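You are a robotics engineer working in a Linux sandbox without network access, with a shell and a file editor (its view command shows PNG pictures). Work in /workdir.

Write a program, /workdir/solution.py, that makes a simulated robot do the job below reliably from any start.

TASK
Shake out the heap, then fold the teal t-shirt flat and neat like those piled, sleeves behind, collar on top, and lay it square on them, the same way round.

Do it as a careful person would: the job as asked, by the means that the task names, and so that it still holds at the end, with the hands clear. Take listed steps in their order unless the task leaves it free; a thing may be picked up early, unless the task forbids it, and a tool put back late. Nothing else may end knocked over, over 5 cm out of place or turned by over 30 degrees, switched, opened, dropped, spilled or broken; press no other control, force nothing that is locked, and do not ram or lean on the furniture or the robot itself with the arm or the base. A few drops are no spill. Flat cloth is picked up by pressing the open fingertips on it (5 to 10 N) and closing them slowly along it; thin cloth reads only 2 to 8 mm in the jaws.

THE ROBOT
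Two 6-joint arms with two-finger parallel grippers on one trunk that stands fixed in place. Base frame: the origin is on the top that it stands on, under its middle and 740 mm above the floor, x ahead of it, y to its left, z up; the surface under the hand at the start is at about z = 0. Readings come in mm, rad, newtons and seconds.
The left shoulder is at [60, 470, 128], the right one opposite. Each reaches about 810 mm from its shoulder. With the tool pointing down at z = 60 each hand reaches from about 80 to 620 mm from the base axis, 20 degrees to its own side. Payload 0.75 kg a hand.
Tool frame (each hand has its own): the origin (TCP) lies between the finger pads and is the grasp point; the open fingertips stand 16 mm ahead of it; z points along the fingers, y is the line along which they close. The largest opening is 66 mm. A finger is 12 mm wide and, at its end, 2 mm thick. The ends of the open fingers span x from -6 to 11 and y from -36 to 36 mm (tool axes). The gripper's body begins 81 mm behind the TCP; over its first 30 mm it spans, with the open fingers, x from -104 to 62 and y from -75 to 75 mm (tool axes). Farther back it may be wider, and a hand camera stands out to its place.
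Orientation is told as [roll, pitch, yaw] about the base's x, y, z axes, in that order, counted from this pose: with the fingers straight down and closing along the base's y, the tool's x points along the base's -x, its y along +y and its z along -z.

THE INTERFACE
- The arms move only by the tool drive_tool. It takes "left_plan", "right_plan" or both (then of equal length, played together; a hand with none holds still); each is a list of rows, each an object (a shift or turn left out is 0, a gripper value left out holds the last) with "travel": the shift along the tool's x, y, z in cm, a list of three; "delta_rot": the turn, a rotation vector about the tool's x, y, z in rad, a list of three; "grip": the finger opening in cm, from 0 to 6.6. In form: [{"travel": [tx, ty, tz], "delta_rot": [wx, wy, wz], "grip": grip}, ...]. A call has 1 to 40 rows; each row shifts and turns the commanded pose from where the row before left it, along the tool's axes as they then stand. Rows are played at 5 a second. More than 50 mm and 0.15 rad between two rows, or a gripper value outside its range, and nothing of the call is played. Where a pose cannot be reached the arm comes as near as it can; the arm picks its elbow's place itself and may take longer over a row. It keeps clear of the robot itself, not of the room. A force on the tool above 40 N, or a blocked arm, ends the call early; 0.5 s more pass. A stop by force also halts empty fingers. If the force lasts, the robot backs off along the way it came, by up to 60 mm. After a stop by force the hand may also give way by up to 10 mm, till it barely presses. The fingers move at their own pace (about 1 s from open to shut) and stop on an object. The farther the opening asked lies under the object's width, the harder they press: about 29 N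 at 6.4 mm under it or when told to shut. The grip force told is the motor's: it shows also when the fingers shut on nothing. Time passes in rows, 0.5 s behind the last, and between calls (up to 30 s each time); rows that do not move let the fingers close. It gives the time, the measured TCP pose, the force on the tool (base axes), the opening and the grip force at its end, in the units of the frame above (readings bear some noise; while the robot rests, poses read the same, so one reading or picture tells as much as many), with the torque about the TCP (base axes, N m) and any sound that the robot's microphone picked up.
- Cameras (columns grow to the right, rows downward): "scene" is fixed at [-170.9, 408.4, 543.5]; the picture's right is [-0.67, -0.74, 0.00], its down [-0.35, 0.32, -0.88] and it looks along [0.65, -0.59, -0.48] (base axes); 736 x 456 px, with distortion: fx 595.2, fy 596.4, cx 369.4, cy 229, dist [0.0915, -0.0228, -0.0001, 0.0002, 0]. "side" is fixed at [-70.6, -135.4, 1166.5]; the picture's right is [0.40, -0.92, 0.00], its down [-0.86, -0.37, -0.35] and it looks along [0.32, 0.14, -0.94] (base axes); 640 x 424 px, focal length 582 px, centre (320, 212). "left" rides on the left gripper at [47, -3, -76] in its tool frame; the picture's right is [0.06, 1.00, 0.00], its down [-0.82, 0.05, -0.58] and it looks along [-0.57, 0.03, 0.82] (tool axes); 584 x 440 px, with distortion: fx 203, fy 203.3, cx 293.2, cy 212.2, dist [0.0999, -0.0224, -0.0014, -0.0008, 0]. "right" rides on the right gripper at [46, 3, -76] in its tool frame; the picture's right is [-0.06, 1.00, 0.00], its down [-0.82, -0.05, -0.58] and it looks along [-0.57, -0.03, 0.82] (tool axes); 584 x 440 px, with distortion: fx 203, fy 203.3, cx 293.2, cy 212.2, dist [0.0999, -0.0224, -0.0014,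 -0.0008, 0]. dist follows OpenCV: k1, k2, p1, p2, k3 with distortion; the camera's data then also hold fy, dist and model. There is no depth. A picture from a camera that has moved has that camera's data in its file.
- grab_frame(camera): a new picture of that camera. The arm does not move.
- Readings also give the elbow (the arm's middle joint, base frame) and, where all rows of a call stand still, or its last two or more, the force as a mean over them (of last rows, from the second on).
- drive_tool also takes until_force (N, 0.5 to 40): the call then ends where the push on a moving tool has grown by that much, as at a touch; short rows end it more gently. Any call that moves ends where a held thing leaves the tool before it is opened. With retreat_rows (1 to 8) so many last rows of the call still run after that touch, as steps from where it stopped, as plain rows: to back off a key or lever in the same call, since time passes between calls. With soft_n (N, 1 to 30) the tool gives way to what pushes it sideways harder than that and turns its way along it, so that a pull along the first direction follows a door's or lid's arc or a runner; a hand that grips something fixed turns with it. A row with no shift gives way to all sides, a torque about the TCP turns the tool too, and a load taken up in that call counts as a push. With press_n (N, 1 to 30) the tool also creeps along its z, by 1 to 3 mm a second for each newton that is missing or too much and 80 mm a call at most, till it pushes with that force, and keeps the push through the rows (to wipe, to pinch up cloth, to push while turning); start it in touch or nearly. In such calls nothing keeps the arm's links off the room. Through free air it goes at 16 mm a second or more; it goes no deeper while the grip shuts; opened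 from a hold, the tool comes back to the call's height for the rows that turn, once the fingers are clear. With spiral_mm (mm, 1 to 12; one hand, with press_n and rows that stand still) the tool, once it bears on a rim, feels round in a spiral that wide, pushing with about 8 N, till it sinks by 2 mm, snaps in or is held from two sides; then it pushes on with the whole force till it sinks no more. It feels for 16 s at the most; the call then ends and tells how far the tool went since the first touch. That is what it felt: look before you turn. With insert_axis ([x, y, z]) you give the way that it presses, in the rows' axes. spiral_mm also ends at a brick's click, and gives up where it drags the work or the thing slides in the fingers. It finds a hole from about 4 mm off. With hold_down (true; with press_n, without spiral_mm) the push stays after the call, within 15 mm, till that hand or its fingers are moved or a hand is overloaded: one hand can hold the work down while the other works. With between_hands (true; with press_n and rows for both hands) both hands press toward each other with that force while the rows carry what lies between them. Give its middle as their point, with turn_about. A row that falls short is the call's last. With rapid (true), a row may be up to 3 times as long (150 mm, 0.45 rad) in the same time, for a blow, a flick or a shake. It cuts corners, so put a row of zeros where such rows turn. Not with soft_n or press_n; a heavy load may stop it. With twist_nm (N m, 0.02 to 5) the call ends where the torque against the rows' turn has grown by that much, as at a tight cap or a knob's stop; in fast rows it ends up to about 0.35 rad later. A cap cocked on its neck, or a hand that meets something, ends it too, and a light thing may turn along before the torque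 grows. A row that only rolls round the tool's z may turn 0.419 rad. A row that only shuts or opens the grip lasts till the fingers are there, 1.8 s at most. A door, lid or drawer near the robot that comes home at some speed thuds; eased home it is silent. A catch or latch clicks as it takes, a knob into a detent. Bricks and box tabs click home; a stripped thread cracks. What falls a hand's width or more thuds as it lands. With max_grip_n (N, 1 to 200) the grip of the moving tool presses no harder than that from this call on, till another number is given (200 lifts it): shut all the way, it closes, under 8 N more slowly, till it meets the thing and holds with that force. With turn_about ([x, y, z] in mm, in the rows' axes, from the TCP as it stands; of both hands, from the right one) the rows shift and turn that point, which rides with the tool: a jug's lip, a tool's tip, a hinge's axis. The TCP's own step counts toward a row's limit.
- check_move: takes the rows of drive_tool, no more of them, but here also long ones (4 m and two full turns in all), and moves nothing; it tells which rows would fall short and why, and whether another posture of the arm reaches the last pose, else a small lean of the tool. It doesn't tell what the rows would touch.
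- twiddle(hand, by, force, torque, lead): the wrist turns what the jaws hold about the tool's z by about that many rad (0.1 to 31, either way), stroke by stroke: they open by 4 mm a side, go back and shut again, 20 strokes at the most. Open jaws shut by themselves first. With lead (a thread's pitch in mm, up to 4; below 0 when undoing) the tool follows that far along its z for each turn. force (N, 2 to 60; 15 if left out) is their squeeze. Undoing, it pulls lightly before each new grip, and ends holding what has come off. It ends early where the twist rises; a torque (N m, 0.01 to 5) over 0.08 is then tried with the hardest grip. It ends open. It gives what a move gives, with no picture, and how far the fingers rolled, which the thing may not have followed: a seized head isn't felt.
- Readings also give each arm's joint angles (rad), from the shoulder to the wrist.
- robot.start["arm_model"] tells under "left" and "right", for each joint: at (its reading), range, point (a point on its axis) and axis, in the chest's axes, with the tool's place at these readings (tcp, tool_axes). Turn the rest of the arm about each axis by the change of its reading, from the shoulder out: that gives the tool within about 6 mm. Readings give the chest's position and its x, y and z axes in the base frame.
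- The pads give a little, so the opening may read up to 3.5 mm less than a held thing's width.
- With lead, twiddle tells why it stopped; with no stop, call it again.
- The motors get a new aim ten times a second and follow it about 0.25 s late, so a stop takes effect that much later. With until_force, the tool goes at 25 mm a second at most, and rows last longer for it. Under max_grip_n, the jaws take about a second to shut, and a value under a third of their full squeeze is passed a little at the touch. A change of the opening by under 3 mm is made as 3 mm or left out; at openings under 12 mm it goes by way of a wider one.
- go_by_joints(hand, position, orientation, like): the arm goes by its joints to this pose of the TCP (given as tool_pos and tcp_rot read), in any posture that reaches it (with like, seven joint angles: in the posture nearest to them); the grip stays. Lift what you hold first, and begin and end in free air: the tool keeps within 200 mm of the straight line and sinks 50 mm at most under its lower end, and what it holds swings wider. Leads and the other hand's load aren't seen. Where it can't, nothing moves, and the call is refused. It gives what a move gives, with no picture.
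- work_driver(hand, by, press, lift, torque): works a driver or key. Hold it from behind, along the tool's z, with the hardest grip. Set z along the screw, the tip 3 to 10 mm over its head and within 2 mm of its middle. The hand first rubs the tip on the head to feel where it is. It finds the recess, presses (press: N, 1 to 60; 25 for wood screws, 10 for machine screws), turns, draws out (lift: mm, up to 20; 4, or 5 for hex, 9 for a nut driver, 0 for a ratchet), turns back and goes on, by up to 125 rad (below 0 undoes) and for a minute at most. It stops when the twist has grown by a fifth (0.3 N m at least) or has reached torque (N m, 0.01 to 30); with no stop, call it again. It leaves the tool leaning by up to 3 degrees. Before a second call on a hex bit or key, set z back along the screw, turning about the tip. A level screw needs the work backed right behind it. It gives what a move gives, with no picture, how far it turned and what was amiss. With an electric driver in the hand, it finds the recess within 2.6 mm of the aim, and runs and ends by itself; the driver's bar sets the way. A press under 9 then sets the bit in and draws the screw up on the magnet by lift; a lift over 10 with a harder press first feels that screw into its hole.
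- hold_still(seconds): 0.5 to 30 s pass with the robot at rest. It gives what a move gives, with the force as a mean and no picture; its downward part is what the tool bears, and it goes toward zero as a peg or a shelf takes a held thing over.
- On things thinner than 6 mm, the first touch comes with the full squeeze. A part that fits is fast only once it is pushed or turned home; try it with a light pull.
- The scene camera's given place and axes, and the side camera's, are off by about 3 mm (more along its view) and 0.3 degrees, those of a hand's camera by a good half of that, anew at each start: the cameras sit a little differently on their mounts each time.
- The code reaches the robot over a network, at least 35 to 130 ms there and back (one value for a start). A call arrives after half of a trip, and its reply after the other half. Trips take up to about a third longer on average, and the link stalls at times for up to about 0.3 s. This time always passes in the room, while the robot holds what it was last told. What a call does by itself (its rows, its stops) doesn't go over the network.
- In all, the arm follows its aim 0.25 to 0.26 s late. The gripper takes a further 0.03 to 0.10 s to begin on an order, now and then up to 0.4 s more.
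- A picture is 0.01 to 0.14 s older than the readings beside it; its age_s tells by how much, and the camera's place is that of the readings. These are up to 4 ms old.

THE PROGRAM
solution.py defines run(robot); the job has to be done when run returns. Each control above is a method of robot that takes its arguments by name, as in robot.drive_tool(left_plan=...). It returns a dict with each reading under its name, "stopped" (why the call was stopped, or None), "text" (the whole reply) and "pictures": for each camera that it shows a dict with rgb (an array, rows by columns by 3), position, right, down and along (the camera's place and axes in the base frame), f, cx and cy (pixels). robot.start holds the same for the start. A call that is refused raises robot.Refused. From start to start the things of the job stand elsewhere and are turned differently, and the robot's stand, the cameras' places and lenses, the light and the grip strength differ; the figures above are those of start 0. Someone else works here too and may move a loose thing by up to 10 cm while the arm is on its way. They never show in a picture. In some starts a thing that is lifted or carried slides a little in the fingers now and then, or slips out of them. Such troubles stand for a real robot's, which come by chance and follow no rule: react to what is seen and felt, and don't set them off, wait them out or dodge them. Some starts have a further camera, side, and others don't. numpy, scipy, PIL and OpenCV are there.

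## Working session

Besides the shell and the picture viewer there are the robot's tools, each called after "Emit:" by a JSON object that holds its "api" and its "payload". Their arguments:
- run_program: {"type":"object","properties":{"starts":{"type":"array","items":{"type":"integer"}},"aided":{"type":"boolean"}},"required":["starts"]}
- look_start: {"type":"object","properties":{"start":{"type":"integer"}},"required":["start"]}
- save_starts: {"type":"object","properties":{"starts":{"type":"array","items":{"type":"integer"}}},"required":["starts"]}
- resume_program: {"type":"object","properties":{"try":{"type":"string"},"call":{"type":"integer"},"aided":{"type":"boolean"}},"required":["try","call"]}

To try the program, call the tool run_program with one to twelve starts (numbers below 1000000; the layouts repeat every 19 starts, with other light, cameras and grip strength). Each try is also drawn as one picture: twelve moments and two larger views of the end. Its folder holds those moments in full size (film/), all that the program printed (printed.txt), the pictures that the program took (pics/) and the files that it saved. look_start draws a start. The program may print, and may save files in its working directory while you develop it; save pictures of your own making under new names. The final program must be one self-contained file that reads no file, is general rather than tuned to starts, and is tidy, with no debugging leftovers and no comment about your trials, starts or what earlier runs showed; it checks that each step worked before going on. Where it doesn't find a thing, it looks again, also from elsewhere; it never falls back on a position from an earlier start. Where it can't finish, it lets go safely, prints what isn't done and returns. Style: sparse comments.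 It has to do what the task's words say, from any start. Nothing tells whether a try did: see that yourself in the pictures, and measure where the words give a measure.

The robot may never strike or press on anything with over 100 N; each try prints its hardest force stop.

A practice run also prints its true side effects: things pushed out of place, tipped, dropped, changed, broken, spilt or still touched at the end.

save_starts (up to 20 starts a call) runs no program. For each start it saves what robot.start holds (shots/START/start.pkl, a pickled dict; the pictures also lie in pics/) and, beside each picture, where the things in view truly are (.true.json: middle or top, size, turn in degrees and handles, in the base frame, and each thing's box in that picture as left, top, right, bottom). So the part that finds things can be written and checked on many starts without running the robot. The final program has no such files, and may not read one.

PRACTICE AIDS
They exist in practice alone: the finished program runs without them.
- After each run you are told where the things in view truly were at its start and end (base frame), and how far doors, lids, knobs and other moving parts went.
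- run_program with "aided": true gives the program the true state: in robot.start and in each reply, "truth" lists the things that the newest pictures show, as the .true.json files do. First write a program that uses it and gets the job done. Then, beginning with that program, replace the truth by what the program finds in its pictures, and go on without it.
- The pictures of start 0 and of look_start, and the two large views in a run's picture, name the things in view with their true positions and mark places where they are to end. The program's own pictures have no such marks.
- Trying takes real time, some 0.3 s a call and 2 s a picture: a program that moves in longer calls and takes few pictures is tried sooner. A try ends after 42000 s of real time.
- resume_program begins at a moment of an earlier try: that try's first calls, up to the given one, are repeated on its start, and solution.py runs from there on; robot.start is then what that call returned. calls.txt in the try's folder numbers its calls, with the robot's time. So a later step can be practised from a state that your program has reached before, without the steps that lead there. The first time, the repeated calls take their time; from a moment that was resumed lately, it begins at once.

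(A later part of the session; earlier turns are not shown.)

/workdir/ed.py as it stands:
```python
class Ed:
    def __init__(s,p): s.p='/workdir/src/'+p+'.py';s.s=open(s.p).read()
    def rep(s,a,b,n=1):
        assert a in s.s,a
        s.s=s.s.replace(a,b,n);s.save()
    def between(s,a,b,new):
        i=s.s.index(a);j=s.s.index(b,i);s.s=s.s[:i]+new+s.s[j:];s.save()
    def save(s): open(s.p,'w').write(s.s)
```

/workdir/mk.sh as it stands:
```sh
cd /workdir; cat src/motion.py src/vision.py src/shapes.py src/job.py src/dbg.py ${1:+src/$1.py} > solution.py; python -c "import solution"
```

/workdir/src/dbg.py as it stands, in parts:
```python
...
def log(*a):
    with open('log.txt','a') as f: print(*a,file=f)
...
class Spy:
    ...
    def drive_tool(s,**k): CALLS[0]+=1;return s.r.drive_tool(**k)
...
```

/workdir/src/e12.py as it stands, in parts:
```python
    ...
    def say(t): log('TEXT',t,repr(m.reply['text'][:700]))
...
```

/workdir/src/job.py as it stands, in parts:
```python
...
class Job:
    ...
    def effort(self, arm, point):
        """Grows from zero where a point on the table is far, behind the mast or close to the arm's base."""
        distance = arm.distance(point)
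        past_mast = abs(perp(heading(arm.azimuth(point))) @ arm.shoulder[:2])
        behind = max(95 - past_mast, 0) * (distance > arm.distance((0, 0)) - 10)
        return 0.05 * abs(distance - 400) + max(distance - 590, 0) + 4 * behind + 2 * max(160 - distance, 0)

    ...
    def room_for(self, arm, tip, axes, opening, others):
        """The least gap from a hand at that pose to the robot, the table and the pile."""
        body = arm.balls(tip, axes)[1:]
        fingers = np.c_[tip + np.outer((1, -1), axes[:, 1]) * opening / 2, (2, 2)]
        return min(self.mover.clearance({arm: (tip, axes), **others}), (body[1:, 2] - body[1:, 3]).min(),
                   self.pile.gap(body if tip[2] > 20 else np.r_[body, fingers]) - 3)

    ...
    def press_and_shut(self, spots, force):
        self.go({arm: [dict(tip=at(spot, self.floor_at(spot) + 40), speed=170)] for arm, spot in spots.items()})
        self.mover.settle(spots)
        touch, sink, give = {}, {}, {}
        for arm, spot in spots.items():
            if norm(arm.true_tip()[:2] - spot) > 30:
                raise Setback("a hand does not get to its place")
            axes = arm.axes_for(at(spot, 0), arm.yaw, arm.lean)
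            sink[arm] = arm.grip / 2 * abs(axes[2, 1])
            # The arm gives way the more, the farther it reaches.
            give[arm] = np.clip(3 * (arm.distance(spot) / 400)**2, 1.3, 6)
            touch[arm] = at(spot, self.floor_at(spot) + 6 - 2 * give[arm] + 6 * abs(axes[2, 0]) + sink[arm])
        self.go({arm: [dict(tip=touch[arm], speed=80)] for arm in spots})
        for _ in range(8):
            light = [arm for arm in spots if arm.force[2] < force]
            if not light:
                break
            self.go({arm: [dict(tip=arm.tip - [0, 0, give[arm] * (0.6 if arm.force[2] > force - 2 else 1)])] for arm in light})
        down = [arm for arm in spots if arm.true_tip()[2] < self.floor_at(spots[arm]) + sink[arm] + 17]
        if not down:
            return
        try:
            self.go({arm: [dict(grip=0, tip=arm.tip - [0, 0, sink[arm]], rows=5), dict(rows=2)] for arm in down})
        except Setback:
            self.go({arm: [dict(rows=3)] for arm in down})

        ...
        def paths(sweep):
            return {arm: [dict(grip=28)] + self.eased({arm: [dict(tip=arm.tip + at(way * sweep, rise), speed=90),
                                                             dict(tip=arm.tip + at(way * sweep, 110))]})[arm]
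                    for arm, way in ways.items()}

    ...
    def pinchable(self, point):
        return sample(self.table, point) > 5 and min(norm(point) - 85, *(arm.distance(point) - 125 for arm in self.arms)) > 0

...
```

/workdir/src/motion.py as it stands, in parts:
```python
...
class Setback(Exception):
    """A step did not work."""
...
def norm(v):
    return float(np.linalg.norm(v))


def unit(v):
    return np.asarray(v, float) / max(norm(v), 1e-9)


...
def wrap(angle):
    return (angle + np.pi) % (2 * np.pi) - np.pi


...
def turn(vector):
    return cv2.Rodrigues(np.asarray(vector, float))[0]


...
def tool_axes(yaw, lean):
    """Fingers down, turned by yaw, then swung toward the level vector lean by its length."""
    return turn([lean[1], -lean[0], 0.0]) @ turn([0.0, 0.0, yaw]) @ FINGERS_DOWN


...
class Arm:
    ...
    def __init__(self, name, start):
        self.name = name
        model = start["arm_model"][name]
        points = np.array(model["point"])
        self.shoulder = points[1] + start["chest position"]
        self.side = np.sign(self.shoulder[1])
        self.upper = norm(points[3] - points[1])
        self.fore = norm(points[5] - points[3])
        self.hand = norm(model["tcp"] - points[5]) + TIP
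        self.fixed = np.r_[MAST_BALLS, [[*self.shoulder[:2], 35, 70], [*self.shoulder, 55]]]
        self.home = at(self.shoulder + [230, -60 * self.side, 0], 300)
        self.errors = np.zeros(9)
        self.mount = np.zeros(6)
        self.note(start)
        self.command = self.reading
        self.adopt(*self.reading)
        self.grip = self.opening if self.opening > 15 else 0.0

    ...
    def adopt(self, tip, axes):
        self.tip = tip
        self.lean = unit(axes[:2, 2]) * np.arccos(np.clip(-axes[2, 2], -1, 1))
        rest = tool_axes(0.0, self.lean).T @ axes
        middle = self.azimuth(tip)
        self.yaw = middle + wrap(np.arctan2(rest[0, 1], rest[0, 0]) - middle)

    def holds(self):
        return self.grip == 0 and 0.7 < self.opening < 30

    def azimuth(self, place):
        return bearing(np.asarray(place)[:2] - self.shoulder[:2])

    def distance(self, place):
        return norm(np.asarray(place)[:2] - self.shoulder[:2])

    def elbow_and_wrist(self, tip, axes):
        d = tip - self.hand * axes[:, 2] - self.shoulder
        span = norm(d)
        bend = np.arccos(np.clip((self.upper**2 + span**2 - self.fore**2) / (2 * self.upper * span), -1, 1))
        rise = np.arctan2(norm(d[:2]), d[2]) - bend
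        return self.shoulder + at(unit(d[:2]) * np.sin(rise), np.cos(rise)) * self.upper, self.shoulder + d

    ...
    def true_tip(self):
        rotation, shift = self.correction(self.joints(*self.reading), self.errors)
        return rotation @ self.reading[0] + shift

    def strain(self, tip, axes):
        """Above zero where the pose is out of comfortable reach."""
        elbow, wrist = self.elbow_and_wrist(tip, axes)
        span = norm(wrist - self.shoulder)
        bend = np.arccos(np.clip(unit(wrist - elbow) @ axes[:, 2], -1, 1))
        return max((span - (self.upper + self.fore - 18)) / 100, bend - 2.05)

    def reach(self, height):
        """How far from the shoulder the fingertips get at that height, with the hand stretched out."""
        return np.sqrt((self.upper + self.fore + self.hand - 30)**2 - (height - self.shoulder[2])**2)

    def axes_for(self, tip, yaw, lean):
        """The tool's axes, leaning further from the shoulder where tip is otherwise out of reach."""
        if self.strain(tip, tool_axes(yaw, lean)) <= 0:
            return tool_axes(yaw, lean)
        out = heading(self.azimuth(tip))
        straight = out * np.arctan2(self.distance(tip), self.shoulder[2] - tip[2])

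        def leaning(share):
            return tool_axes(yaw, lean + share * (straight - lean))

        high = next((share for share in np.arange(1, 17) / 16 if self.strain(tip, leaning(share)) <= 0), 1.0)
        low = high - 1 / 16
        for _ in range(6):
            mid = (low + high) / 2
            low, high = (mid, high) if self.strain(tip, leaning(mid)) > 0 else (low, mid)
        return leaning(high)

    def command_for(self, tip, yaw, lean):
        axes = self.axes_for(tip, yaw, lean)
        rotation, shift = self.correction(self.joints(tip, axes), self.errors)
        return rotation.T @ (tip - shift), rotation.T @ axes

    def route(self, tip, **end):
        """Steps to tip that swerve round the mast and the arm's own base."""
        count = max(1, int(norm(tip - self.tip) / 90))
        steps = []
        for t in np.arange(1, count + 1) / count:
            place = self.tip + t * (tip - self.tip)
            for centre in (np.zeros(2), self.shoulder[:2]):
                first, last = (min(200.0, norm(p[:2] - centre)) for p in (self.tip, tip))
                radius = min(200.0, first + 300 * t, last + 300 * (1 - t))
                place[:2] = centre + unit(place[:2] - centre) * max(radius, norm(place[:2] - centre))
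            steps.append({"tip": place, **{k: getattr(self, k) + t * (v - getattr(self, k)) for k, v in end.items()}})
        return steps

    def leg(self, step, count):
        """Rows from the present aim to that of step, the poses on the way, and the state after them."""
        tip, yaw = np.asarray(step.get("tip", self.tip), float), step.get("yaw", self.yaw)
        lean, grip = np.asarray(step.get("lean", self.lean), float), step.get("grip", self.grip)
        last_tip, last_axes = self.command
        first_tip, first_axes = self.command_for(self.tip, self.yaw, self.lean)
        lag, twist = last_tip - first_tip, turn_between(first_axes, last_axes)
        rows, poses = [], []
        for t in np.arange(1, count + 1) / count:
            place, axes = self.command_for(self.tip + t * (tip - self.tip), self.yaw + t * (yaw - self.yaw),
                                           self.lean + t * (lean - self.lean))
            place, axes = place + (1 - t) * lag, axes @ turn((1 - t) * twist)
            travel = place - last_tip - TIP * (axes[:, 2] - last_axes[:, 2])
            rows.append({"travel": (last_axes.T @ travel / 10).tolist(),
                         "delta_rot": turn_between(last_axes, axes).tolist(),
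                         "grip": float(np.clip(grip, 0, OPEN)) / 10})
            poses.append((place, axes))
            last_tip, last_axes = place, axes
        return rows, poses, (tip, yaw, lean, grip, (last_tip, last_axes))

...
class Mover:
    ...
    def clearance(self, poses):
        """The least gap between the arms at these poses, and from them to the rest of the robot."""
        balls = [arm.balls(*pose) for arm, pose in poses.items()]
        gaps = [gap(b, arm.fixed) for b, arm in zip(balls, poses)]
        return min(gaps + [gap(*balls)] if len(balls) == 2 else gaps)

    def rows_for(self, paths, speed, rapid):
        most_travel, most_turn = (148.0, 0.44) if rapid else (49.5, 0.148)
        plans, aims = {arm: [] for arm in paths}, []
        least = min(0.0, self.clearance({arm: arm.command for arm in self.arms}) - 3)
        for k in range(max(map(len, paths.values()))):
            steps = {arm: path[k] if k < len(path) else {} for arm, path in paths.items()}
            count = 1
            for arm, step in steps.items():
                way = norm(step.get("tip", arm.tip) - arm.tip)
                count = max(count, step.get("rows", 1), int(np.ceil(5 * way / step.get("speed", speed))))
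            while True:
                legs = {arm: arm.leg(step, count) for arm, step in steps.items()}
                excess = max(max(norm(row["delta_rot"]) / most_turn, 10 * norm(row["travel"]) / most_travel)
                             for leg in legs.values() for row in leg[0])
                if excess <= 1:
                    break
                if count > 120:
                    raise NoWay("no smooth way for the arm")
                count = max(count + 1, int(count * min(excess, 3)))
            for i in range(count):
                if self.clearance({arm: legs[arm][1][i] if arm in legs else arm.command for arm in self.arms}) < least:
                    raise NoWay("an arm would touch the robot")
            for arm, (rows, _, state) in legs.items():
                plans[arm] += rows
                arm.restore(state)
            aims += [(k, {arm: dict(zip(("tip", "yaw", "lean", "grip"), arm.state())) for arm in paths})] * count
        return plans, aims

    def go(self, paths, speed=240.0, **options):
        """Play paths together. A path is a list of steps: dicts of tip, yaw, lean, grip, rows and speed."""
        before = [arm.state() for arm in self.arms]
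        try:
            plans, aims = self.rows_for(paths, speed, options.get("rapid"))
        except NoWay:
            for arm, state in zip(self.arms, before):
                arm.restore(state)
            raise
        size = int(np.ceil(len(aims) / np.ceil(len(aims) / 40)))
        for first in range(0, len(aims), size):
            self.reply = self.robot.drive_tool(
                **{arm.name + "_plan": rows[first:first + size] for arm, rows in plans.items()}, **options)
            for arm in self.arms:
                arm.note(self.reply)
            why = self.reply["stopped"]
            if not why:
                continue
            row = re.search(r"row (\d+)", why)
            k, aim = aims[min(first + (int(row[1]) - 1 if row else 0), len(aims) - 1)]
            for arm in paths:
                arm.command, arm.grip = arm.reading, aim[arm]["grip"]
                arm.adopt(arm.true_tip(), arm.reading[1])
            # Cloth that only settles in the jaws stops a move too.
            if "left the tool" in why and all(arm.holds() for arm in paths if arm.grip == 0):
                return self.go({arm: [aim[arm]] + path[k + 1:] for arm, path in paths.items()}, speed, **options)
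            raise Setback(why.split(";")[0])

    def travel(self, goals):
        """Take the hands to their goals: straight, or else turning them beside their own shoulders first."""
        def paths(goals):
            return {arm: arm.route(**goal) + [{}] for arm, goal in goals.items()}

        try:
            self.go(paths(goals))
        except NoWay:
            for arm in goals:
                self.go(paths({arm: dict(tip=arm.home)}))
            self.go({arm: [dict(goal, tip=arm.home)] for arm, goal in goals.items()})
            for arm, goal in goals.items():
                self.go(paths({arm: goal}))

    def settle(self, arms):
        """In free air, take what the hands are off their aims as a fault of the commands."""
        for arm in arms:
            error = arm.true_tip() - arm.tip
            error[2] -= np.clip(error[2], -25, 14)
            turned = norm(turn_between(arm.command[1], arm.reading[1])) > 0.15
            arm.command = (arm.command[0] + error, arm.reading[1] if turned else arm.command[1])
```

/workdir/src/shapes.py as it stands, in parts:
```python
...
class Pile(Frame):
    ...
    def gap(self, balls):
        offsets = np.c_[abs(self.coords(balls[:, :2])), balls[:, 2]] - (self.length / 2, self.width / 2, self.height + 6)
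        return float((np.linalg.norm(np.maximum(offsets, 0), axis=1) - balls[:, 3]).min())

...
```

```bash
cd /workdir; cut -c1-520 runs/019_start4/log.txt; sed -n 130,141p runs/018_start13/log.txt | cut -c1-200
```

```text
cwd /workdir/runs/019_start4
  go 1 t2 real 1  | l [290. 410. 300.] e [-2. -0. -4.] F [ 1. -0. -7.] o 66.1 | r [ 290. -410.  300.] e [ 2. -0. -1.] F [8. 1. 8.] o 66.1
TEXT home "time: 1.6\nleft_tool_pos: [288.6, 409.5, 311.5]\nleft_tcp_rot: [0.009, 0.012, -0.003]\nleft_wrist_force: [0.8, -0.4, -7.1]\nleft_wrist_torque: [-0.2, -0.28, -0.04]\nleft_opening: 66.1\nleft_grasp_force: 0.2\nleft_joint angles: [0.264, -0.358, 0.0, 1.656, -0.005, 1.859, 0.258]\nleft_elbow: [12.0, 483.0, 430.1]\nright_tool_pos: [292.5, -410.3, 314.7]\nright_tcp_rot: [-0.005, 0.007, -0.002]\nright_wrist_force: [8.5, 1.2, 7.6]\nright_wrist_torque: [0.01, 0.37, 0.03]\nright_opening: 66.1\nright_grasp_force: 0
135 0.3 -1.57 -0.4 clear 52 wristd 219 span 233 "right hand would fall short: row 3 (row 3: the arm would meet the robot's body; short by 61.0 mm and 0.0 rad; no clear posture reaches the last pose from here)" 
135 0.3 -1.57 0 clear 4 wristd 135 span 167 "right hand would fall short: row 2, 3 (row 2: the arm would meet the robot's body; short by 15.0 mm and 0.0 rad; no clear posture reaches the last pose from here)" 
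135 0.3 -1.57 0.3 clear -20 wristd 71 span 113 "right hand would fall short: row 2, 3 (row 2: the arm would meet the robot's body; short by 26.0 mm and 0.0 rad; no clear posture reaches the last pose from here)" 
135 0.3 0 -0.4 clear 60 wristd 219 span 233 'every row is in reach' 
135 0.3 0 0 clear 18 wristd 135 span 167 "right hand would fall short: row 3 (row 3: the arm would meet the robot's body; short by 7.0 mm and 0.0 rad; no clear posture reaches the last pose from here; it does with the tool turned by [-0.244, -0.07, 0.0] rad about the base axes)" 
135 0.3 0 0.3 clear -9 wristd 71 span 113 "right hand would fall short: row 3 (row 3: the arm would meet the robot's body; short by 40.0 mm and 0.0 rad; no clear posture reaches the last pose from here; it does with the tool turned by [-0.454, 0.244, -0.122] rad about the base axes)" 
135 0.3 1.57 -0.4 clear 52 wristd 219 span 233 "right hand would fall short: row 3 (row 3: the arm would meet the robot's body; short by 59.0 mm and 0.0 rad; no clear posture reaches the last pose from here)" 
135 0.3 1.57 0 clear 4 wristd 135 span 167 "right hand would fall short: row 2, 3 (row 2: the arm would meet the robot's body; short by 14.0 mm and 0.0 rad; no clear posture reaches the last pose from here)" 
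135 0.3 1.57 0.3 clear -20 wristd 71 span 113 "right hand would fall short: row 2, 3 (row 2: the arm would meet the robot's body; short by 25.0 mm and 0.0 rad; no clear posture reaches the last pose from here)" 
135 0.3 2.6 -0.4 clear 45 wristd 219 span 233 'every row is in reach' 
135 0.3 2.6 0 clear -7 wristd 135 span 167 "right hand would fall short: row 3 (row 3: the arm would meet the robot's body; short by 44.0 mm and 0.0 rad; no clear posture reaches the last pose from here; it does with the tool turned by [-0.279, 0.454, 0.0] rad about the base axes)" 
135 0.3 2.6 0.3 clear -31 wristd 71 span 113 "right hand would fall short: row 2, 3 (row 2: the arm would meet the robot's body; short by 18.0 mm and 0.0 rad; no clear posture reaches the last pose from here)" 
135 0.9 -1.57 -0.4 clear 52 wristd 219 span 233 "right hand would fall short: row 3 (row 3: the arm would meet the robot's body; short by 63.0 mm and 0.0 rad; no clear posture reaches the last pose from here)" 
135 0.9 -1.57 0 clear 4 wristd 135 span 167 "right hand would fall short: row 2, 3 (row 2: the arm would meet the robot's body; short by 16.0 mm and 0.0 rad; no clear posture reaches the last pose from here)" 
135 0.9 -1.57 0.3 clear -20 wristd 71 span 113 "right hand would fall short: row 2, 3 (row 2: the arm would meet the robot's body; short by 27.0 mm and 0.0 rad; no clear posture reaches the last pose from here)" 
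135 0.9 0 -0.4 clear 60 wristd 219 span 233 'every row is in reach' 
135 0.9 0 0 clear 18 wristd 135 span 167 "right hand would fall short: row 3 (row 3: the arm would meet the robot's body; short by 7.0 mm and 0.0 rad; no clear posture reaches the last pose from here; it does with the tool turned by [-0.262, -0.035, 0.0] rad about the base axes)" 
135 0.9 0 0.3 clear -9 wristd 71 span 113 "right hand would fall short: row 3 (row 3: the arm would meet the robot's body; short by 42.0 mm and 0.0 rad; no clear posture reaches the last pose from here; it does with the tool turned by [-0.419, 0.332, 0.0] rad about the base axes)" 
135 0.9 1.57 -0.4 clear 52 wristd 219 span 233 "right hand would fall short: row 3 (row 3: the arm would meet the robot's body; short by 62.0 mm and 0.0 rad; no clear posture reaches the last pose from here)" 
135 0.9 1.57 0 clear 4 wristd 135 span 167 "right hand would fall short: row 2, 3 (row 2: the arm would meet the robot's body; short by 14.0 mm and 0.0 rad; no clear posture reaches the last pose from here)" 
135 0.9 1.57 0.3 clear -20 wristd 71 span 113 "right hand would fall short: row 2, 3 (row 2: the arm would meet the robot's body; short by 24.0 mm and 0.0 rad; no clear posture reaches the last pose from here)" 
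135 0.9 2.6 -0.4 clear 45 wristd 219 span 233 'right hand would fall short: row 1, 2, 3 (row 1: joint 6 at its end (1 is at the shoulder); short by 46.0 mm and 0.576 rad; another posture of the arm reaches the last pose)' 
135 0.9 2.6 0 clear -7 wristd 135 span 167 'right hand would fall short: row 1, 2, 3 (row 1: joint 6 at its end (1 is at the shoulder); short by 38.0 mm and 0.454 rad; no clear posture reaches the last pose from here; it does with the tool turned by [-0.471, 0.209, 0.0] rad about the base axes)' 
135 0.9 2.6 0.3 clear -31 wristd 71 span 113 'right hand would fall short: row 1, 2, 3 (row 1: joint 6 at its end (1 is at the shoulder); short by 24.0 mm and 0.297 rad; no clear posture reaches the last pose from here)' 
160 0.6 -1.57 -0.4 clear 77 wristd 244 span 257 'every row is in reach' 
160 0.6 -1.57 0 clear 29 wristd 160 span 187 "right hand would fall short: row 3 (row 3: the arm would meet the robot's body; short by 50.0 mm and 0.0 rad; no clear posture reaches the last pose from here; it does with the tool turned by [-0.14, 0.209, 0.0] rad about the base axes)" 
160 0.6 -1.57 0.3 clear 3 wristd 96 span 130 "right hand would fall short: row 2, 3 (row 2: the arm would meet the robot's body; short by 10.0 mm and 0.0 rad; no clear posture reaches the last pose from here)" 
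160 0.6 0 -0.4 clear 85 wristd 244 span 257 'every row is in reach' 
160 0.6 0 0 clear 43 wristd 160 span 187 'every row is in reach' 
160 0.6 0 0.3 clear 15 wristd 96 span 130 "right hand would fall short: row 3 (row 3: the arm would meet the robot's body; short by 8.0 mm and 0.0 rad; no clear posture reaches the last pose from here; it does with the tool turned by [-0.244, 0.052, -0.052] rad about the base axes)" 
160 0.6 1.57 -0.4 clear 77 wristd 244 span 257 'every row is in reach' 
160 0.6 1.57 0 clear 29 wristd 160 span 187 "right hand would fall short: row 3 (row 3: the arm would meet the robot's body; short by 51.0 mm and 0.0 rad; no clear posture reaches the last pose from here; it does with the tool turned by [-0.506, 0.105, 0.0] rad about the base axes)" 
160 0.6 1.57 0.3 clear 3 wristd 96 span 130 "right hand would fall short: row 2, 3 (row 2: the arm would meet the robot's body; short by 10.0 mm and 0.0 rad; no clear posture reaches the last pose from here)" 
160 0.6 2.6 -0.4 clear 68 wristd 244 span 257 'right hand would fall short: row 1, 2, 3 (row 1: joint 6 at its end (1 is at the shoulder); short by 40.0 mm and 0.646 rad; another posture of the arm reaches the last pose)' 
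160 0.6 2.6 0 clear 16 wristd 160 span 187 'right hand would fall short: row 1, 2, 3 (row 1: joint 6 at its end (1 is at the shoulder); short by 34.0 mm and 0.524 rad; another posture of the arm reaches the last pose)' 
160 0.6 2.6 0.3 clear -12 wristd 96 span 130 'right hand would fall short: row 1, 2, 3 (row 1: joint 6 at its end (1 is at the shoulder); short by 25.0 mm and 0.384 rad; no clear posture reaches the last pose from here; it does with the tool turned by [-0.384, 0.349, -0.035] rad about the base axes)' 
110 0.6 -1.57 -0.4 clear 27 wristd 194 span 210 "right hand would fall short: row 3 (row 3: the arm would meet the robot's body; short by 63.0 mm and 0.0 rad; no clear posture reaches the last pose from here)" ['stopped', 'text', 'right hand would fall short', 'pictures']
110 0.6 -1.57 0 clear -21 wristd 110 span 147 "right hand would fall short: row 2, 3 (row 2: the arm would meet the robot's body; short by 16.0 mm and 0.0 rad; no clear posture reaches the last pose from here)" ['stopped', 'text', 'right hand would fall short', 'pictures']
110 0.6 -1.57 0.3 clear -41 wristd 46 span 99 "right hand would fall short: row 2, 3 (row 2: the arm would meet the robot's body; short by 30.0 mm and 0.0 rad; no clear posture reaches the last pose from here)" ['stopped', 'text', 'right hand would fall short', 'pictures']
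110 0.6 0 -0.4 clear 35 wristd 194 span 210 "right hand would fall short: row 2, 3 (row 2: the arm would meet the robot's body; short by 14.0 mm and 0.0 rad; no clear posture reaches the last pose from here; it does with the tool turned by [-0.244, 0.052, 0.07] rad about the base axes)" ['stopped', 'text', 'right hand would fall short', 'pictures']
110 0.6 0 0 clear -7 wristd 110 span 147 "right hand would fall short: row 2, 3 (row 2: the arm would meet the robot's body; short by 16.0 mm and 0.0 rad; no clear posture reaches the last pose from here)" ['stopped', 'text', 'right hand would fall short', 'pictures']
110 0.6 0 0.3 clear -31 wristd 46 span 99 "right hand would fall short: row 2, 3 (row 2: the arm would meet the robot's body; short by 19.0 mm and 0.0 rad; no clear posture reaches the last pose from here)" ['stopped', 'text', 'right hand would fall short', 'pictures']
110 0.6 1.57 -0.4 clear 27 wristd 194 span 210 "right hand would fall short: row 3 (row 3: the arm would meet the robot's body; short by 63.0 mm and 0.0 rad; no clear posture reaches the last pose from here)" ['stopped', 'text', 'right hand would fall short', 'pictures']
110 0.6 1.57 0 clear -21 wristd 110 span 147 "right hand would fall short: row 2, 3 (row 2: the arm would meet the robot's body; short by 16.0 mm and 0.0 rad; no clear posture reaches the last pose from here)" ['stopped', 'text', 'right hand would fall short', 'pictures']
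110 0.6 1.57 0.3 clear -41 wristd 46 span 99 "right hand would fall short: row 2, 3 (row 2: the arm would meet the robot's body; short by 29.0 mm and 0.0 rad; no clear posture reaches the last pose from here)" ['stopped', 'text', 'right hand would fall short', 'pictures']
110 0.6 2.6 -0.4 clear 22 wristd 194 span 210 'right hand would fall short: row 1, 2, 3 (row 1: joint 6 at its end (1 is at the shoulder); short by 45.0 mm and 0.646 rad; no clear posture reaches the last pose from here)' ['stopped', 'text', 'right hand would fall short', 'pictures']
110 0.6 2.6 0 clear -27 wristd 110 span 147 'right hand would fall short: row 1, 2, 3 (row 1: joint 6 at its end (1 is at the shoulder); short by 36.0 mm and 0.506 rad; no clear posture reaches the last pose from here)' ['stopped', 'text', 'right hand would fall short', 'pictures']
110 0.6 2.6 0.3 clear -43 wristd 46 span 99 'right hand would fall short: row 1, 2, 3 (row 1: joint 6 at its end (1 is at the shoulder); short by 22.0 mm and 0.297 rad; no clear posture reaches the last pose from here)' ['stopped', 'text', 'right hand would fall short', 'pictures']
  go 2 t9 real 10  | l [280. 146. 485.] e [-1. -2. -5.] F [ -3.   7. -13.] o 66.1 | r [ 280. -146.  485.] e [ 2.  4. -7.] F [-0. -2. -4.] o 66.1
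  go 4 t15 real 15  | l [147.  20. 125.] e [ -3. 166. 323.] F [-0. -8. 12.] o 66.1 | r [413.  20. 125.] e [ -0. 154. 317.] F [-12.  -7.   4.] o 66.1
TEXT cross 'time: 15.4\nleft_tool_pos: [136.6, 189.2, 462.1]\nleft_tcp_rot: [-0.173, -0.518, -0.022]\nleft_wrist_force: [-0.2, -8.4, 11.7]\nleft_wrist_torque: [0.2, 0.16, -0.01]\nleft_opening: 66.1\nleft_grasp_force: 0.0\nleft_joint angles: [1.653, -0.126, 0.0, 0.967, -0.595, 2.053, 1.234]\nleft_elbow: [58.0, 448.9, 433.0]\nright_tool_pos: [405.3, 160.2, 439.3]\nright_tcp_rot: [-1.787, 0.399, 2.573]\nright_wrist_force: [-12.2, -6.6, 3.8]\nright_wrist_torque: [-0.32, 0.05, 0.16]\nright_opening: 66.1\nright_grasp_for
  go 5 t17 real 16  | l [147.  20. 225.] e [-35. 215. 271.] F [ 2. -1. -7.] o 66.1 | r [413.  20. 225.] e [-51.  83. 244.] F [ 8. 13.  2.] o 66.1
TEXT up 'time: 17.0\nleft_tool_pos: [103.0, 239.5, 508.3]\nleft_tcp_rot: [-0.274, -0.593, 0.009]\nleft_wrist_force: [2.3, -1.4, -6.7]\nleft_wrist_torque: [-0.23, -0.07, -0.22]\nleft_opening: 66.1\nleft_grasp_force: 0.1\nleft_joint angles: [1.922, -0.192, 0.0, 0.869, -0.827, 2.192, 1.255]\nleft_elbow: [59.9, 469.1, 434.2]\nleft hand out of reach, approached as far as the arm can: row 3 (row 3: joint 5 at its end (1 is at the shoulder); short by 25.0 mm and 0.052 rad)\nright_tool_pos: [352.9, 90.7, 464.7]\nright_tcp_
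  go 134 t188 real 854  | r [ 169. -398.   -3.] e [ 0. -0. 90.] F [-1. -0.  3.] o 44.9
  go 135 t189 real 855  | r [ 169. -398.   -4.] e [ 0. -0. 91.] F [-1.  1.  2.] o 44.9
  go 136 t190 real 855  | r [ 169. -398.   -6.] e [ 0. -0. 93.] F [-1.  0.  2.] o 44.9
  go 137 t190 real 856  | r [ 169. -398.   -7.] e [ 0. -0. 94.] F [-2.  0.  2.] o 44.9
  go 138 t191 real 857  | r [ 169. -398.   60.] e [-3.  0. 89.] F [-3.  0. -5.] o 44.9
  go 139 t192 real 857  | r [ 175. -395.   40.] e [-2.  2. 95.] F [ 0. -0.  4.] o 44.9
  go 140 t193 real 858  | r [ 175. -395.    3.] e [-1.  2. 84.] F [-1.  1.  5.] o 44.9
  go 141 t194 real 858  | r [ 175. -395.    2.] e [-1.  2. 85.] F [ 0. -1.  4.] o 44.9
  go 142 t195 real 859  | r [ 175. -395.    1.] e [-1.  2. 86.] F [ 0. -1.  6.] o 44.9
  go 143 t196 real 859  | r [ 175. -395.   -1.] e [-1.  2. 87.] F [ 0. -0.  4.] o 44.9
  go 144 t196 real 860  | r [ 175. -395.   -2.] e [-1.  2. 89.] F [ 0. -1.  5.] o 44.9
  go 145 t197 real 860  | r [ 175. -395.   -3.] e [-1.  2. 90.] F [ 1. -1.  5.] o 44.9
```

```bash
cd /workdir; python - <<'EOF'
from ed import Ed
e=Ed('dbg')
e.rep("    def drive_tool(s,**k): CALLS[0]+=1;return s.r.drive_tool(**k)",
"""    def drive_tool(s,**k):
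        CALLS[0]+=1;r=s.r.drive_tool(**k)
        odd=[l for l in r['text'].split('\\n') if not l.startswith(('time','left_','right_','chest'))]
        if odd: log('  TEXT',CALLS[0],len(next(iter(k.values()))),'rows',*odd)
        return r""")
e=Ed('e12')
e.between("    r=j.right","    # crosswise","")
e.rep("    def say(t): log('TEXT',t,repr(m.reply['text'][:700]))","    def say(t): pass")
EOF
./mk.sh e12
```

```text
(no output)
```

Emit:
{"api": "run_program", "payload": {"starts": [4]}}

```text
start 4: the program ran to its end; ended at 13 s after 5 calls; force stops 0; side effects: none; picture: runs/020_start4/film.png
truly, at the start (base frame, mm): teal t-shirt middle [248.0, -155.0, 32.0], its own corners (two of the hem, then the upper outer ends) [[174.0, -127.0, 1.0], [244.0, -149.0, 1.0], [254.0, -265.0, 1.0], [229.0, -62.0, 1.0]], the middle of its top edge [316.0, -209.0, 5.0], 20% lying open; folded teal t-shirt middle [301.0, -481.0, 31.0], turned -92.0 degrees; folded teal t-shirt middle [299.0, -481.0, 10.0], turned -95.0 degrees
truly, at the end (base frame, mm): teal t-shirt middle [248.0, -155.0, 32.0], its own corners (two of the hem, then the upper outer ends) [[174.0, -127.0, 1.0], [244.0, -149.0, 1.0], [254.0, -265.0, 1.0], [229.0, -62.0, 1.0]], the middle of its top edge [316.0, -209.0, 5.0], 20% lying open
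```

```bash
cd /workdir; cut -c1-720 runs/020_start4/log.txt
```

```text
cwd /workdir/runs/020_start4
  TEXT 1 5 rows left joints allow a turn about the tool's z of: [3.316, -2.793] right joints allow a turn about the tool's z of: [2.793, -3.316]
  go 1 t2 real 1  | l [290. 410. 300.] e [-2. -0. -4.] F [ 1. -0. -7.] o 66.1 | r [ 290. -410.  300.] e [ 2. -0. -1.] F [8. 1. 8.] o 66.1
  TEXT 2 14 rows left joints allow a turn about the tool's z of: [2.443, -3.491] right joints allow a turn about the tool's z of: [3.665, -2.443]
  go 2 t5 real 4  | l [280. 146. 485.] e [-1. -4. -3.] F [ 3. -3.  7.] o 66.1 | r [ 280. -146.  485.] e [ 2.  4. -7.] F [ 1.  0. -0.] o 66.1
  TEXT 3 21 rows left joints allow a turn about the tool's z of: [4.189, -1.745] right joints allow a turn about the tool's z of: [5.585, -0.698]
  TEXT 4 21 rows right hand out of reach, approached as far as the arm can: row 1 (row 1: the arm is stretched; short by 6.0 mm and 0.105 rad) left joints allow a turn about the tool's z of: [4.189, -1.745] right joints allow a turn about the tool's z of: [6.109, -0.698]
  go 4 t11 real 9  | l [147.  20. 125.] e [ -2. 166. 325.] F [ 1. -6.  8.] o 66.1 | r [413.  20. 125.] e [ -0. 154. 317.] F [-10.  -6.   4.] o 66.1
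  TEXT 5 3 rows left hand out of reach, approached as far as the arm can: row 3 (row 3: joint 5 at its end (1 is at the shoulder); short by 25.0 mm and 0.052 rad) left joints allow a turn about the tool's z of: [4.189, -1.745] right joints allow a turn about the tool's z of: [5.934, -0.175]
  go 5 t13 real 10  | l [147.  20. 225.] e [-36. 215. 271.] F [ 2. -2. -6.] o 66.1 | r [413.  20. 225.] e [-51.  83. 244.] F [ 8. 14.  2.] o 66.1
```

```bash
cd /workdir; grep -n -B16 -A6 "blocked" runs/018_start5/log.txt | cut -c1-250 | head -60; grep -h "^pile" runs/018_start*/log.txt | cut -c1-110
```

```text
111-  go 106 t166 real 953  | l [195. 148. 360.] e [ 4.  2. -1.] F [ 3. -7.  9.] o 65.5 | r [ 184. -216.  360.] e [-2.  1.  1.] F [-2. -6. -6.] o 66.0
112-< observe Sight(103304,white 0)
113-  dump 7 look calls 109
114-> fold_over call 109 [[127.3 136.9], [70.  37.7], 42.17, 12]
115-> pinch call 109 [{left:G([127.3 136.9],-120,sp 0.2)}]
116-< plan_grasps [{left:{yaw:-0.52, lean:[0. 0.], grip:45.00}}, 5.61]
117-  reg 130(1,0.9) 72(3,1.8)
118-  go 110 t169 real 957  | l [127. 137. 135.] e [-3.  1.  2.] F [ 0. -1.  4.] o 44.5 | r [ 290. -410.  300.] e [1. 2. 1.] F [-0.  0.  5.] o 66.0
119-  reg -
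120-  go 113 t171 real 960  | l [127. 137.  40.] e [-2. -2.  4.] F [ 0. -2.  4.] o 44.5
121-  go 114 t172 real 963  | l [127. 137.   2.] e [-0. -1.  5.] F [ 0. -2.  5.] o 44.5
122-  go 115 t173 real 968  | l [127. 137.  -0.] e [-1. -1.  4.] F [ 0. -2.  5.] o 44.5
123-  go 116 t174 real 975  | l [127. 137.  -3.] e [-0. -2.  5.] F [ 0. -0.  8.] o 44.4
124-  go 117 t174 real 982  | l [127. 137.  -4.] e [-0. -2.  6.] F [-1.  3. 10.] o 44.4
125-  go 118 t177 real 1008  | l [127. 137.  -4.] e [-1. -3.  6.] F [-2.  4. 10.] o 2.9
126-  go 119 t179 real 1028  | l [70. 38. 16.] e [2. 1. 1.] F [-2. 15.  1.] o 2.7
127:  go 120 t182 real 1042 stopped in row 4 (left hand): the arm was blocked (arm near the robot's body); the command | l [72. 36. 12.] e [0. 0. 0.] F [  3. -20.  -2.] o 27.8
128:  SETBACK fold_over stopped in row 4 (left hand): the arm was blocked (arm near the robot's body)
129:PRINT stopped in row 4 (left hand): the arm was blocked (arm near the robot's body)
130-> recover call 120 []
131-  go 121 t184 real 1055  | l [ 72.  36. 140.] e [-1.  6. -6.] F [ 1. -2. -5.] o 39.8 | r [ 290. -410.  300.] e [2. 2. 0.] F [-1. -0. -2.] o 40.0
132-> observe call 121 []
133-  go 122 t187 real 1057  | l [181. 130. 360.] e [ 0.  8. -2.] F [-1. -1. -4.] o 65.7 | r [ 165. -240.  360.] e [-0.  1. -3.] F [-0. -3. -4.] o 66.0
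134-< observe Sight(99236,white 0)
135-  dump 8 look calls 125
pile Pile([511.  254.3],-22.9,221x191x35,fl [548.7 239.5]) station Frame([66.5 16. ],-14.6) (array([ 0.5, -0.2
pile Pile([519.3 134.5],-47.3,221x189x35,fl [548.3 103.8]) station Frame([66.9 -6. ],-32.3) (array([-0.6,  0.2
pile Pile([366.8 339.4],7.5,220x185x35,fl [409.1 346. ]) station Frame([ 82.4 -20.3],-2.7) (array([-1.2,  0.2,
pile Pile([373.4 384.9],19.0,221x188x36,fl [412.9 398.5]) station Frame([83.  -4.8],0.7) (array([ 0.4, -0. , -
pile Pile([338.7 123.8],-31.1,220x189x41,fl [372.8 101.2]) station Frame([ 54.8 -27. ],-38.3) (array([-0.9,  0
pile Pile([346.3 374.1],-17.2,225x187x35,fl [387.8 363.1]) station Frame([ 82.4 -28.8],-0.9) (array([-0.3,  0.
pile Pile([-130.6  262.8],68.6,228x191x35,fl [-113.6  300.7]) station Frame([ 84.2 -48.9],2.1) (array([ 0.4,  
pile Pile([424.5  85.9],-71.8,226x191x33,fl [440.3  46.4]) station Frame([ 88.2 -12.8],-45.1) (array([ 0.3,  0
pile Pile([ 300.4 -476.4],177.2,224x186x35,fl [ 258.7 -474.7]) station Frame([ 91.4 -28.5],11.7) (array([ 0.8,
pile Pile([273.2 280.5],14.6,221x185x36,fl [314.7 289.1]) station Frame([60.1 -1.7],-5.2) (array([-0.1,  0.1, 
pile Pile([305. 138.],-63.4,223x186x37,fl [324.6 100.6]) station Frame([ 33.2 -53.1],-32.2) (array([ 0.7,  0.3
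pile Pile([ 51.  224.5],55.4,224x185x36,fl [ 76.2 258.6]) station Frame([114.2 -75.9],2.7) (array([ 0. ,  0.1,
```

```bash
cd /workdir; cp -r src old/src_018; python - <<'EOF'
from ed import Ed
e=Ed('motion')
e.rep("[[*self.shoulder[:2], 35, 70], [*self.shoulder, 55]]]","[[*self.shoulder[:2], 25, 128]]]")
e.rep('''    def axes_for(self, tip, yaw, lean):
        """The tool's axes, leaning further from the shoulder where tip is otherwise out of reach."""
        if self.strain(tip, tool_axes(yaw, lean)) <= 0:
            return tool_axes(yaw, lean)
''','''    def axes_for(self, tip, yaw, lean):
        """The tool's axes, rolled back where the wrist would meet its stop."""
        axes = self.leaning_axes(tip, yaw, lean)
        offset = yaw - self.azimuth(tip)
        if abs(offset) < 1.8:
            return axes
        elbow, wrist = self.elbow_and_wrist(tip, axes)
        hinge = np.cross(unit(wrist - elbow), axes[:, 2])
        roll = offset + wrap(np.arctan2(-hinge @ axes[:, 0], hinge @ axes[:, 1]) - offset)
        return axes @ turn([0, 0, (roll - np.clip(roll, -2.88, 2.88)) * np.clip(4 * norm(hinge) - 1, 0, 1)])

    def leaning_axes(self, tip, yaw, lean):
        """The tool's axes, leaning further from the shoulder where tip is otherwise out of reach."""
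        if self.strain(tip, tool_axes(yaw, lean)) <= 0:
            return tool_axes(yaw, lean)
''')
e.rep('''    def command_for(self, tip, yaw, lean):
        axes = self.axes_for(tip, yaw, lean)
        rotation''','''    def pose(self):
        return self.tip, self.axes_for(self.tip, self.yaw, self.lean)

    def command_for(self, tip, axes):
        rotation''')
e.rep("self.command_for(self.tip, self.yaw, self.lean)","self.command_for(*self.pose())")
e.rep('''            place, axes = self.command_for(self.tip + t * (tip - self.tip), self.yaw + t * (yaw - self.yaw),
                                           self.lean + t * (lean - self.lean))
''','''            place = self.tip + t * (tip - self.tip)
            poses.append((place, self.axes_for(place, self.yaw + t * (yaw - self.yaw), self.lean + t * (lean - self.lean))))
            place, axes = self.command_for(*poses[-1])
''')
e.rep("            poses.append((place, axes))\n","")
e.rep('''        least = min(0.0, self.clearance({arm: arm.command for arm in self.arms}) - 3)
''','''        standing = {arm: arm.pose() for arm in self.arms}
        least = min(0.0, self.clearance(standing) - 3)
''')
e.rep("if self.clearance({arm: legs[arm][1][i] if arm in legs else arm.command for arm in self.arms}) < least:",
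      "if self.clearance({**standing, **{arm: leg[1][i] for arm, leg in legs.items()}}) < least:")
e.between('''            why = self.reply["stopped"]''','''    def travel''','''            short = re.search("out of reach.*", self.reply["text"])
            why = self.reply["stopped"] or short and short[0]
            if not why:
                continue
            row = re.search(r"row (\\d+)", why)
            k, aim = aims[min(first + (int(row[1]) - 1 if row else 0), len(aims) - 1)]
            for arm in paths:
                arm.command, arm.grip = arm.reading, aim[arm]["grip"]
                arm.adopt(arm.true_tip(), arm.reading[1])
            rest = {arm: [aim[arm]] + path[k + 1:] for arm, path in paths.items()}
            # Cloth that only settles in the jaws stops a move too.
            if "left the tool" in why and all(arm.holds() for arm in paths if arm.grip == 0):
                return self.go(rest, speed, **options)
            if not self.reply["stopped"]:
                if any(len(path) > 1 for path in rest.values()):
                    return self.go({arm: [{**path[0], **(path[1:] or [{}])[0]}] + path[2:] for arm, path in rest.items()},
                                   speed, **options)
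                if all(norm(arm.tip - aim[arm]["tip"]) < 25 for arm in paths):
                    return
            raise Setback(why.split(";")[0])

''')
e.rep('''    def settle(self, arms):''','''    def settle(self, arms, sag=(-25, 14)):''')
e.rep("np.clip(error[2], -25, 14)","np.clip(error[2], *sag)")

e=Ed('dbg')
e.rep("if not l.startswith(('time','left_','right_','chest'))]","if not l.startswith(('time','left_','right_','chest','left joints','right joints'))]")

e=Ed('job')
e.rep("self.mover.settle(spots)","self.mover.settle(spots, (-5, 9))")
e.rep("""        return min(self.mover.clearance({arm: (tip, axes), **others}), (body[1:, 2] - body[1:, 3]).min(),
""","""        return min(self.mover.clearance({arm: (tip, axes), **others}), gap(fingers, arm.fixed), (body[1:, 2] - body[1:, 3]).min(),
""")
e.rep("arm.distance(point) - 125 for arm in self.arms","arm.distance(point) - 150 for arm in self.arms")
e.rep("2 * max(160 - distance, 0)","4 * max(185 - distance, 0)")
EOF
grep -n "command_for\|\.command" src/*.py fake.py | grep -v "^src/e"
```

```text
src/motion.py:89:        self.command = self.reading
src/motion.py:188:    def command_for(self, tip, axes):
src/motion.py:209:        last_tip, last_axes = self.command
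src/motion.py:210:        first_tip, first_axes = self.command_for(*self.pose())
src/motion.py:216:            place, axes = self.command_for(*poses[-1])
src/motion.py:226:        return self.tip, self.yaw, self.lean, self.grip, self.command
src/motion.py:229:        self.tip, self.yaw, self.lean, self.grip, self.command = state
src/motion.py:295:                arm.command, arm.grip = arm.reading, aim[arm]["grip"]
src/motion.py:328:            turned = norm(turn_between(arm.command[1], arm.reading[1])) > 0.15
src/motion.py:329:            arm.command = (arm.command[0] + error, arm.reading[1] if turned else arm.command[1])
fake.py:9:            tip,ax=a.command
```

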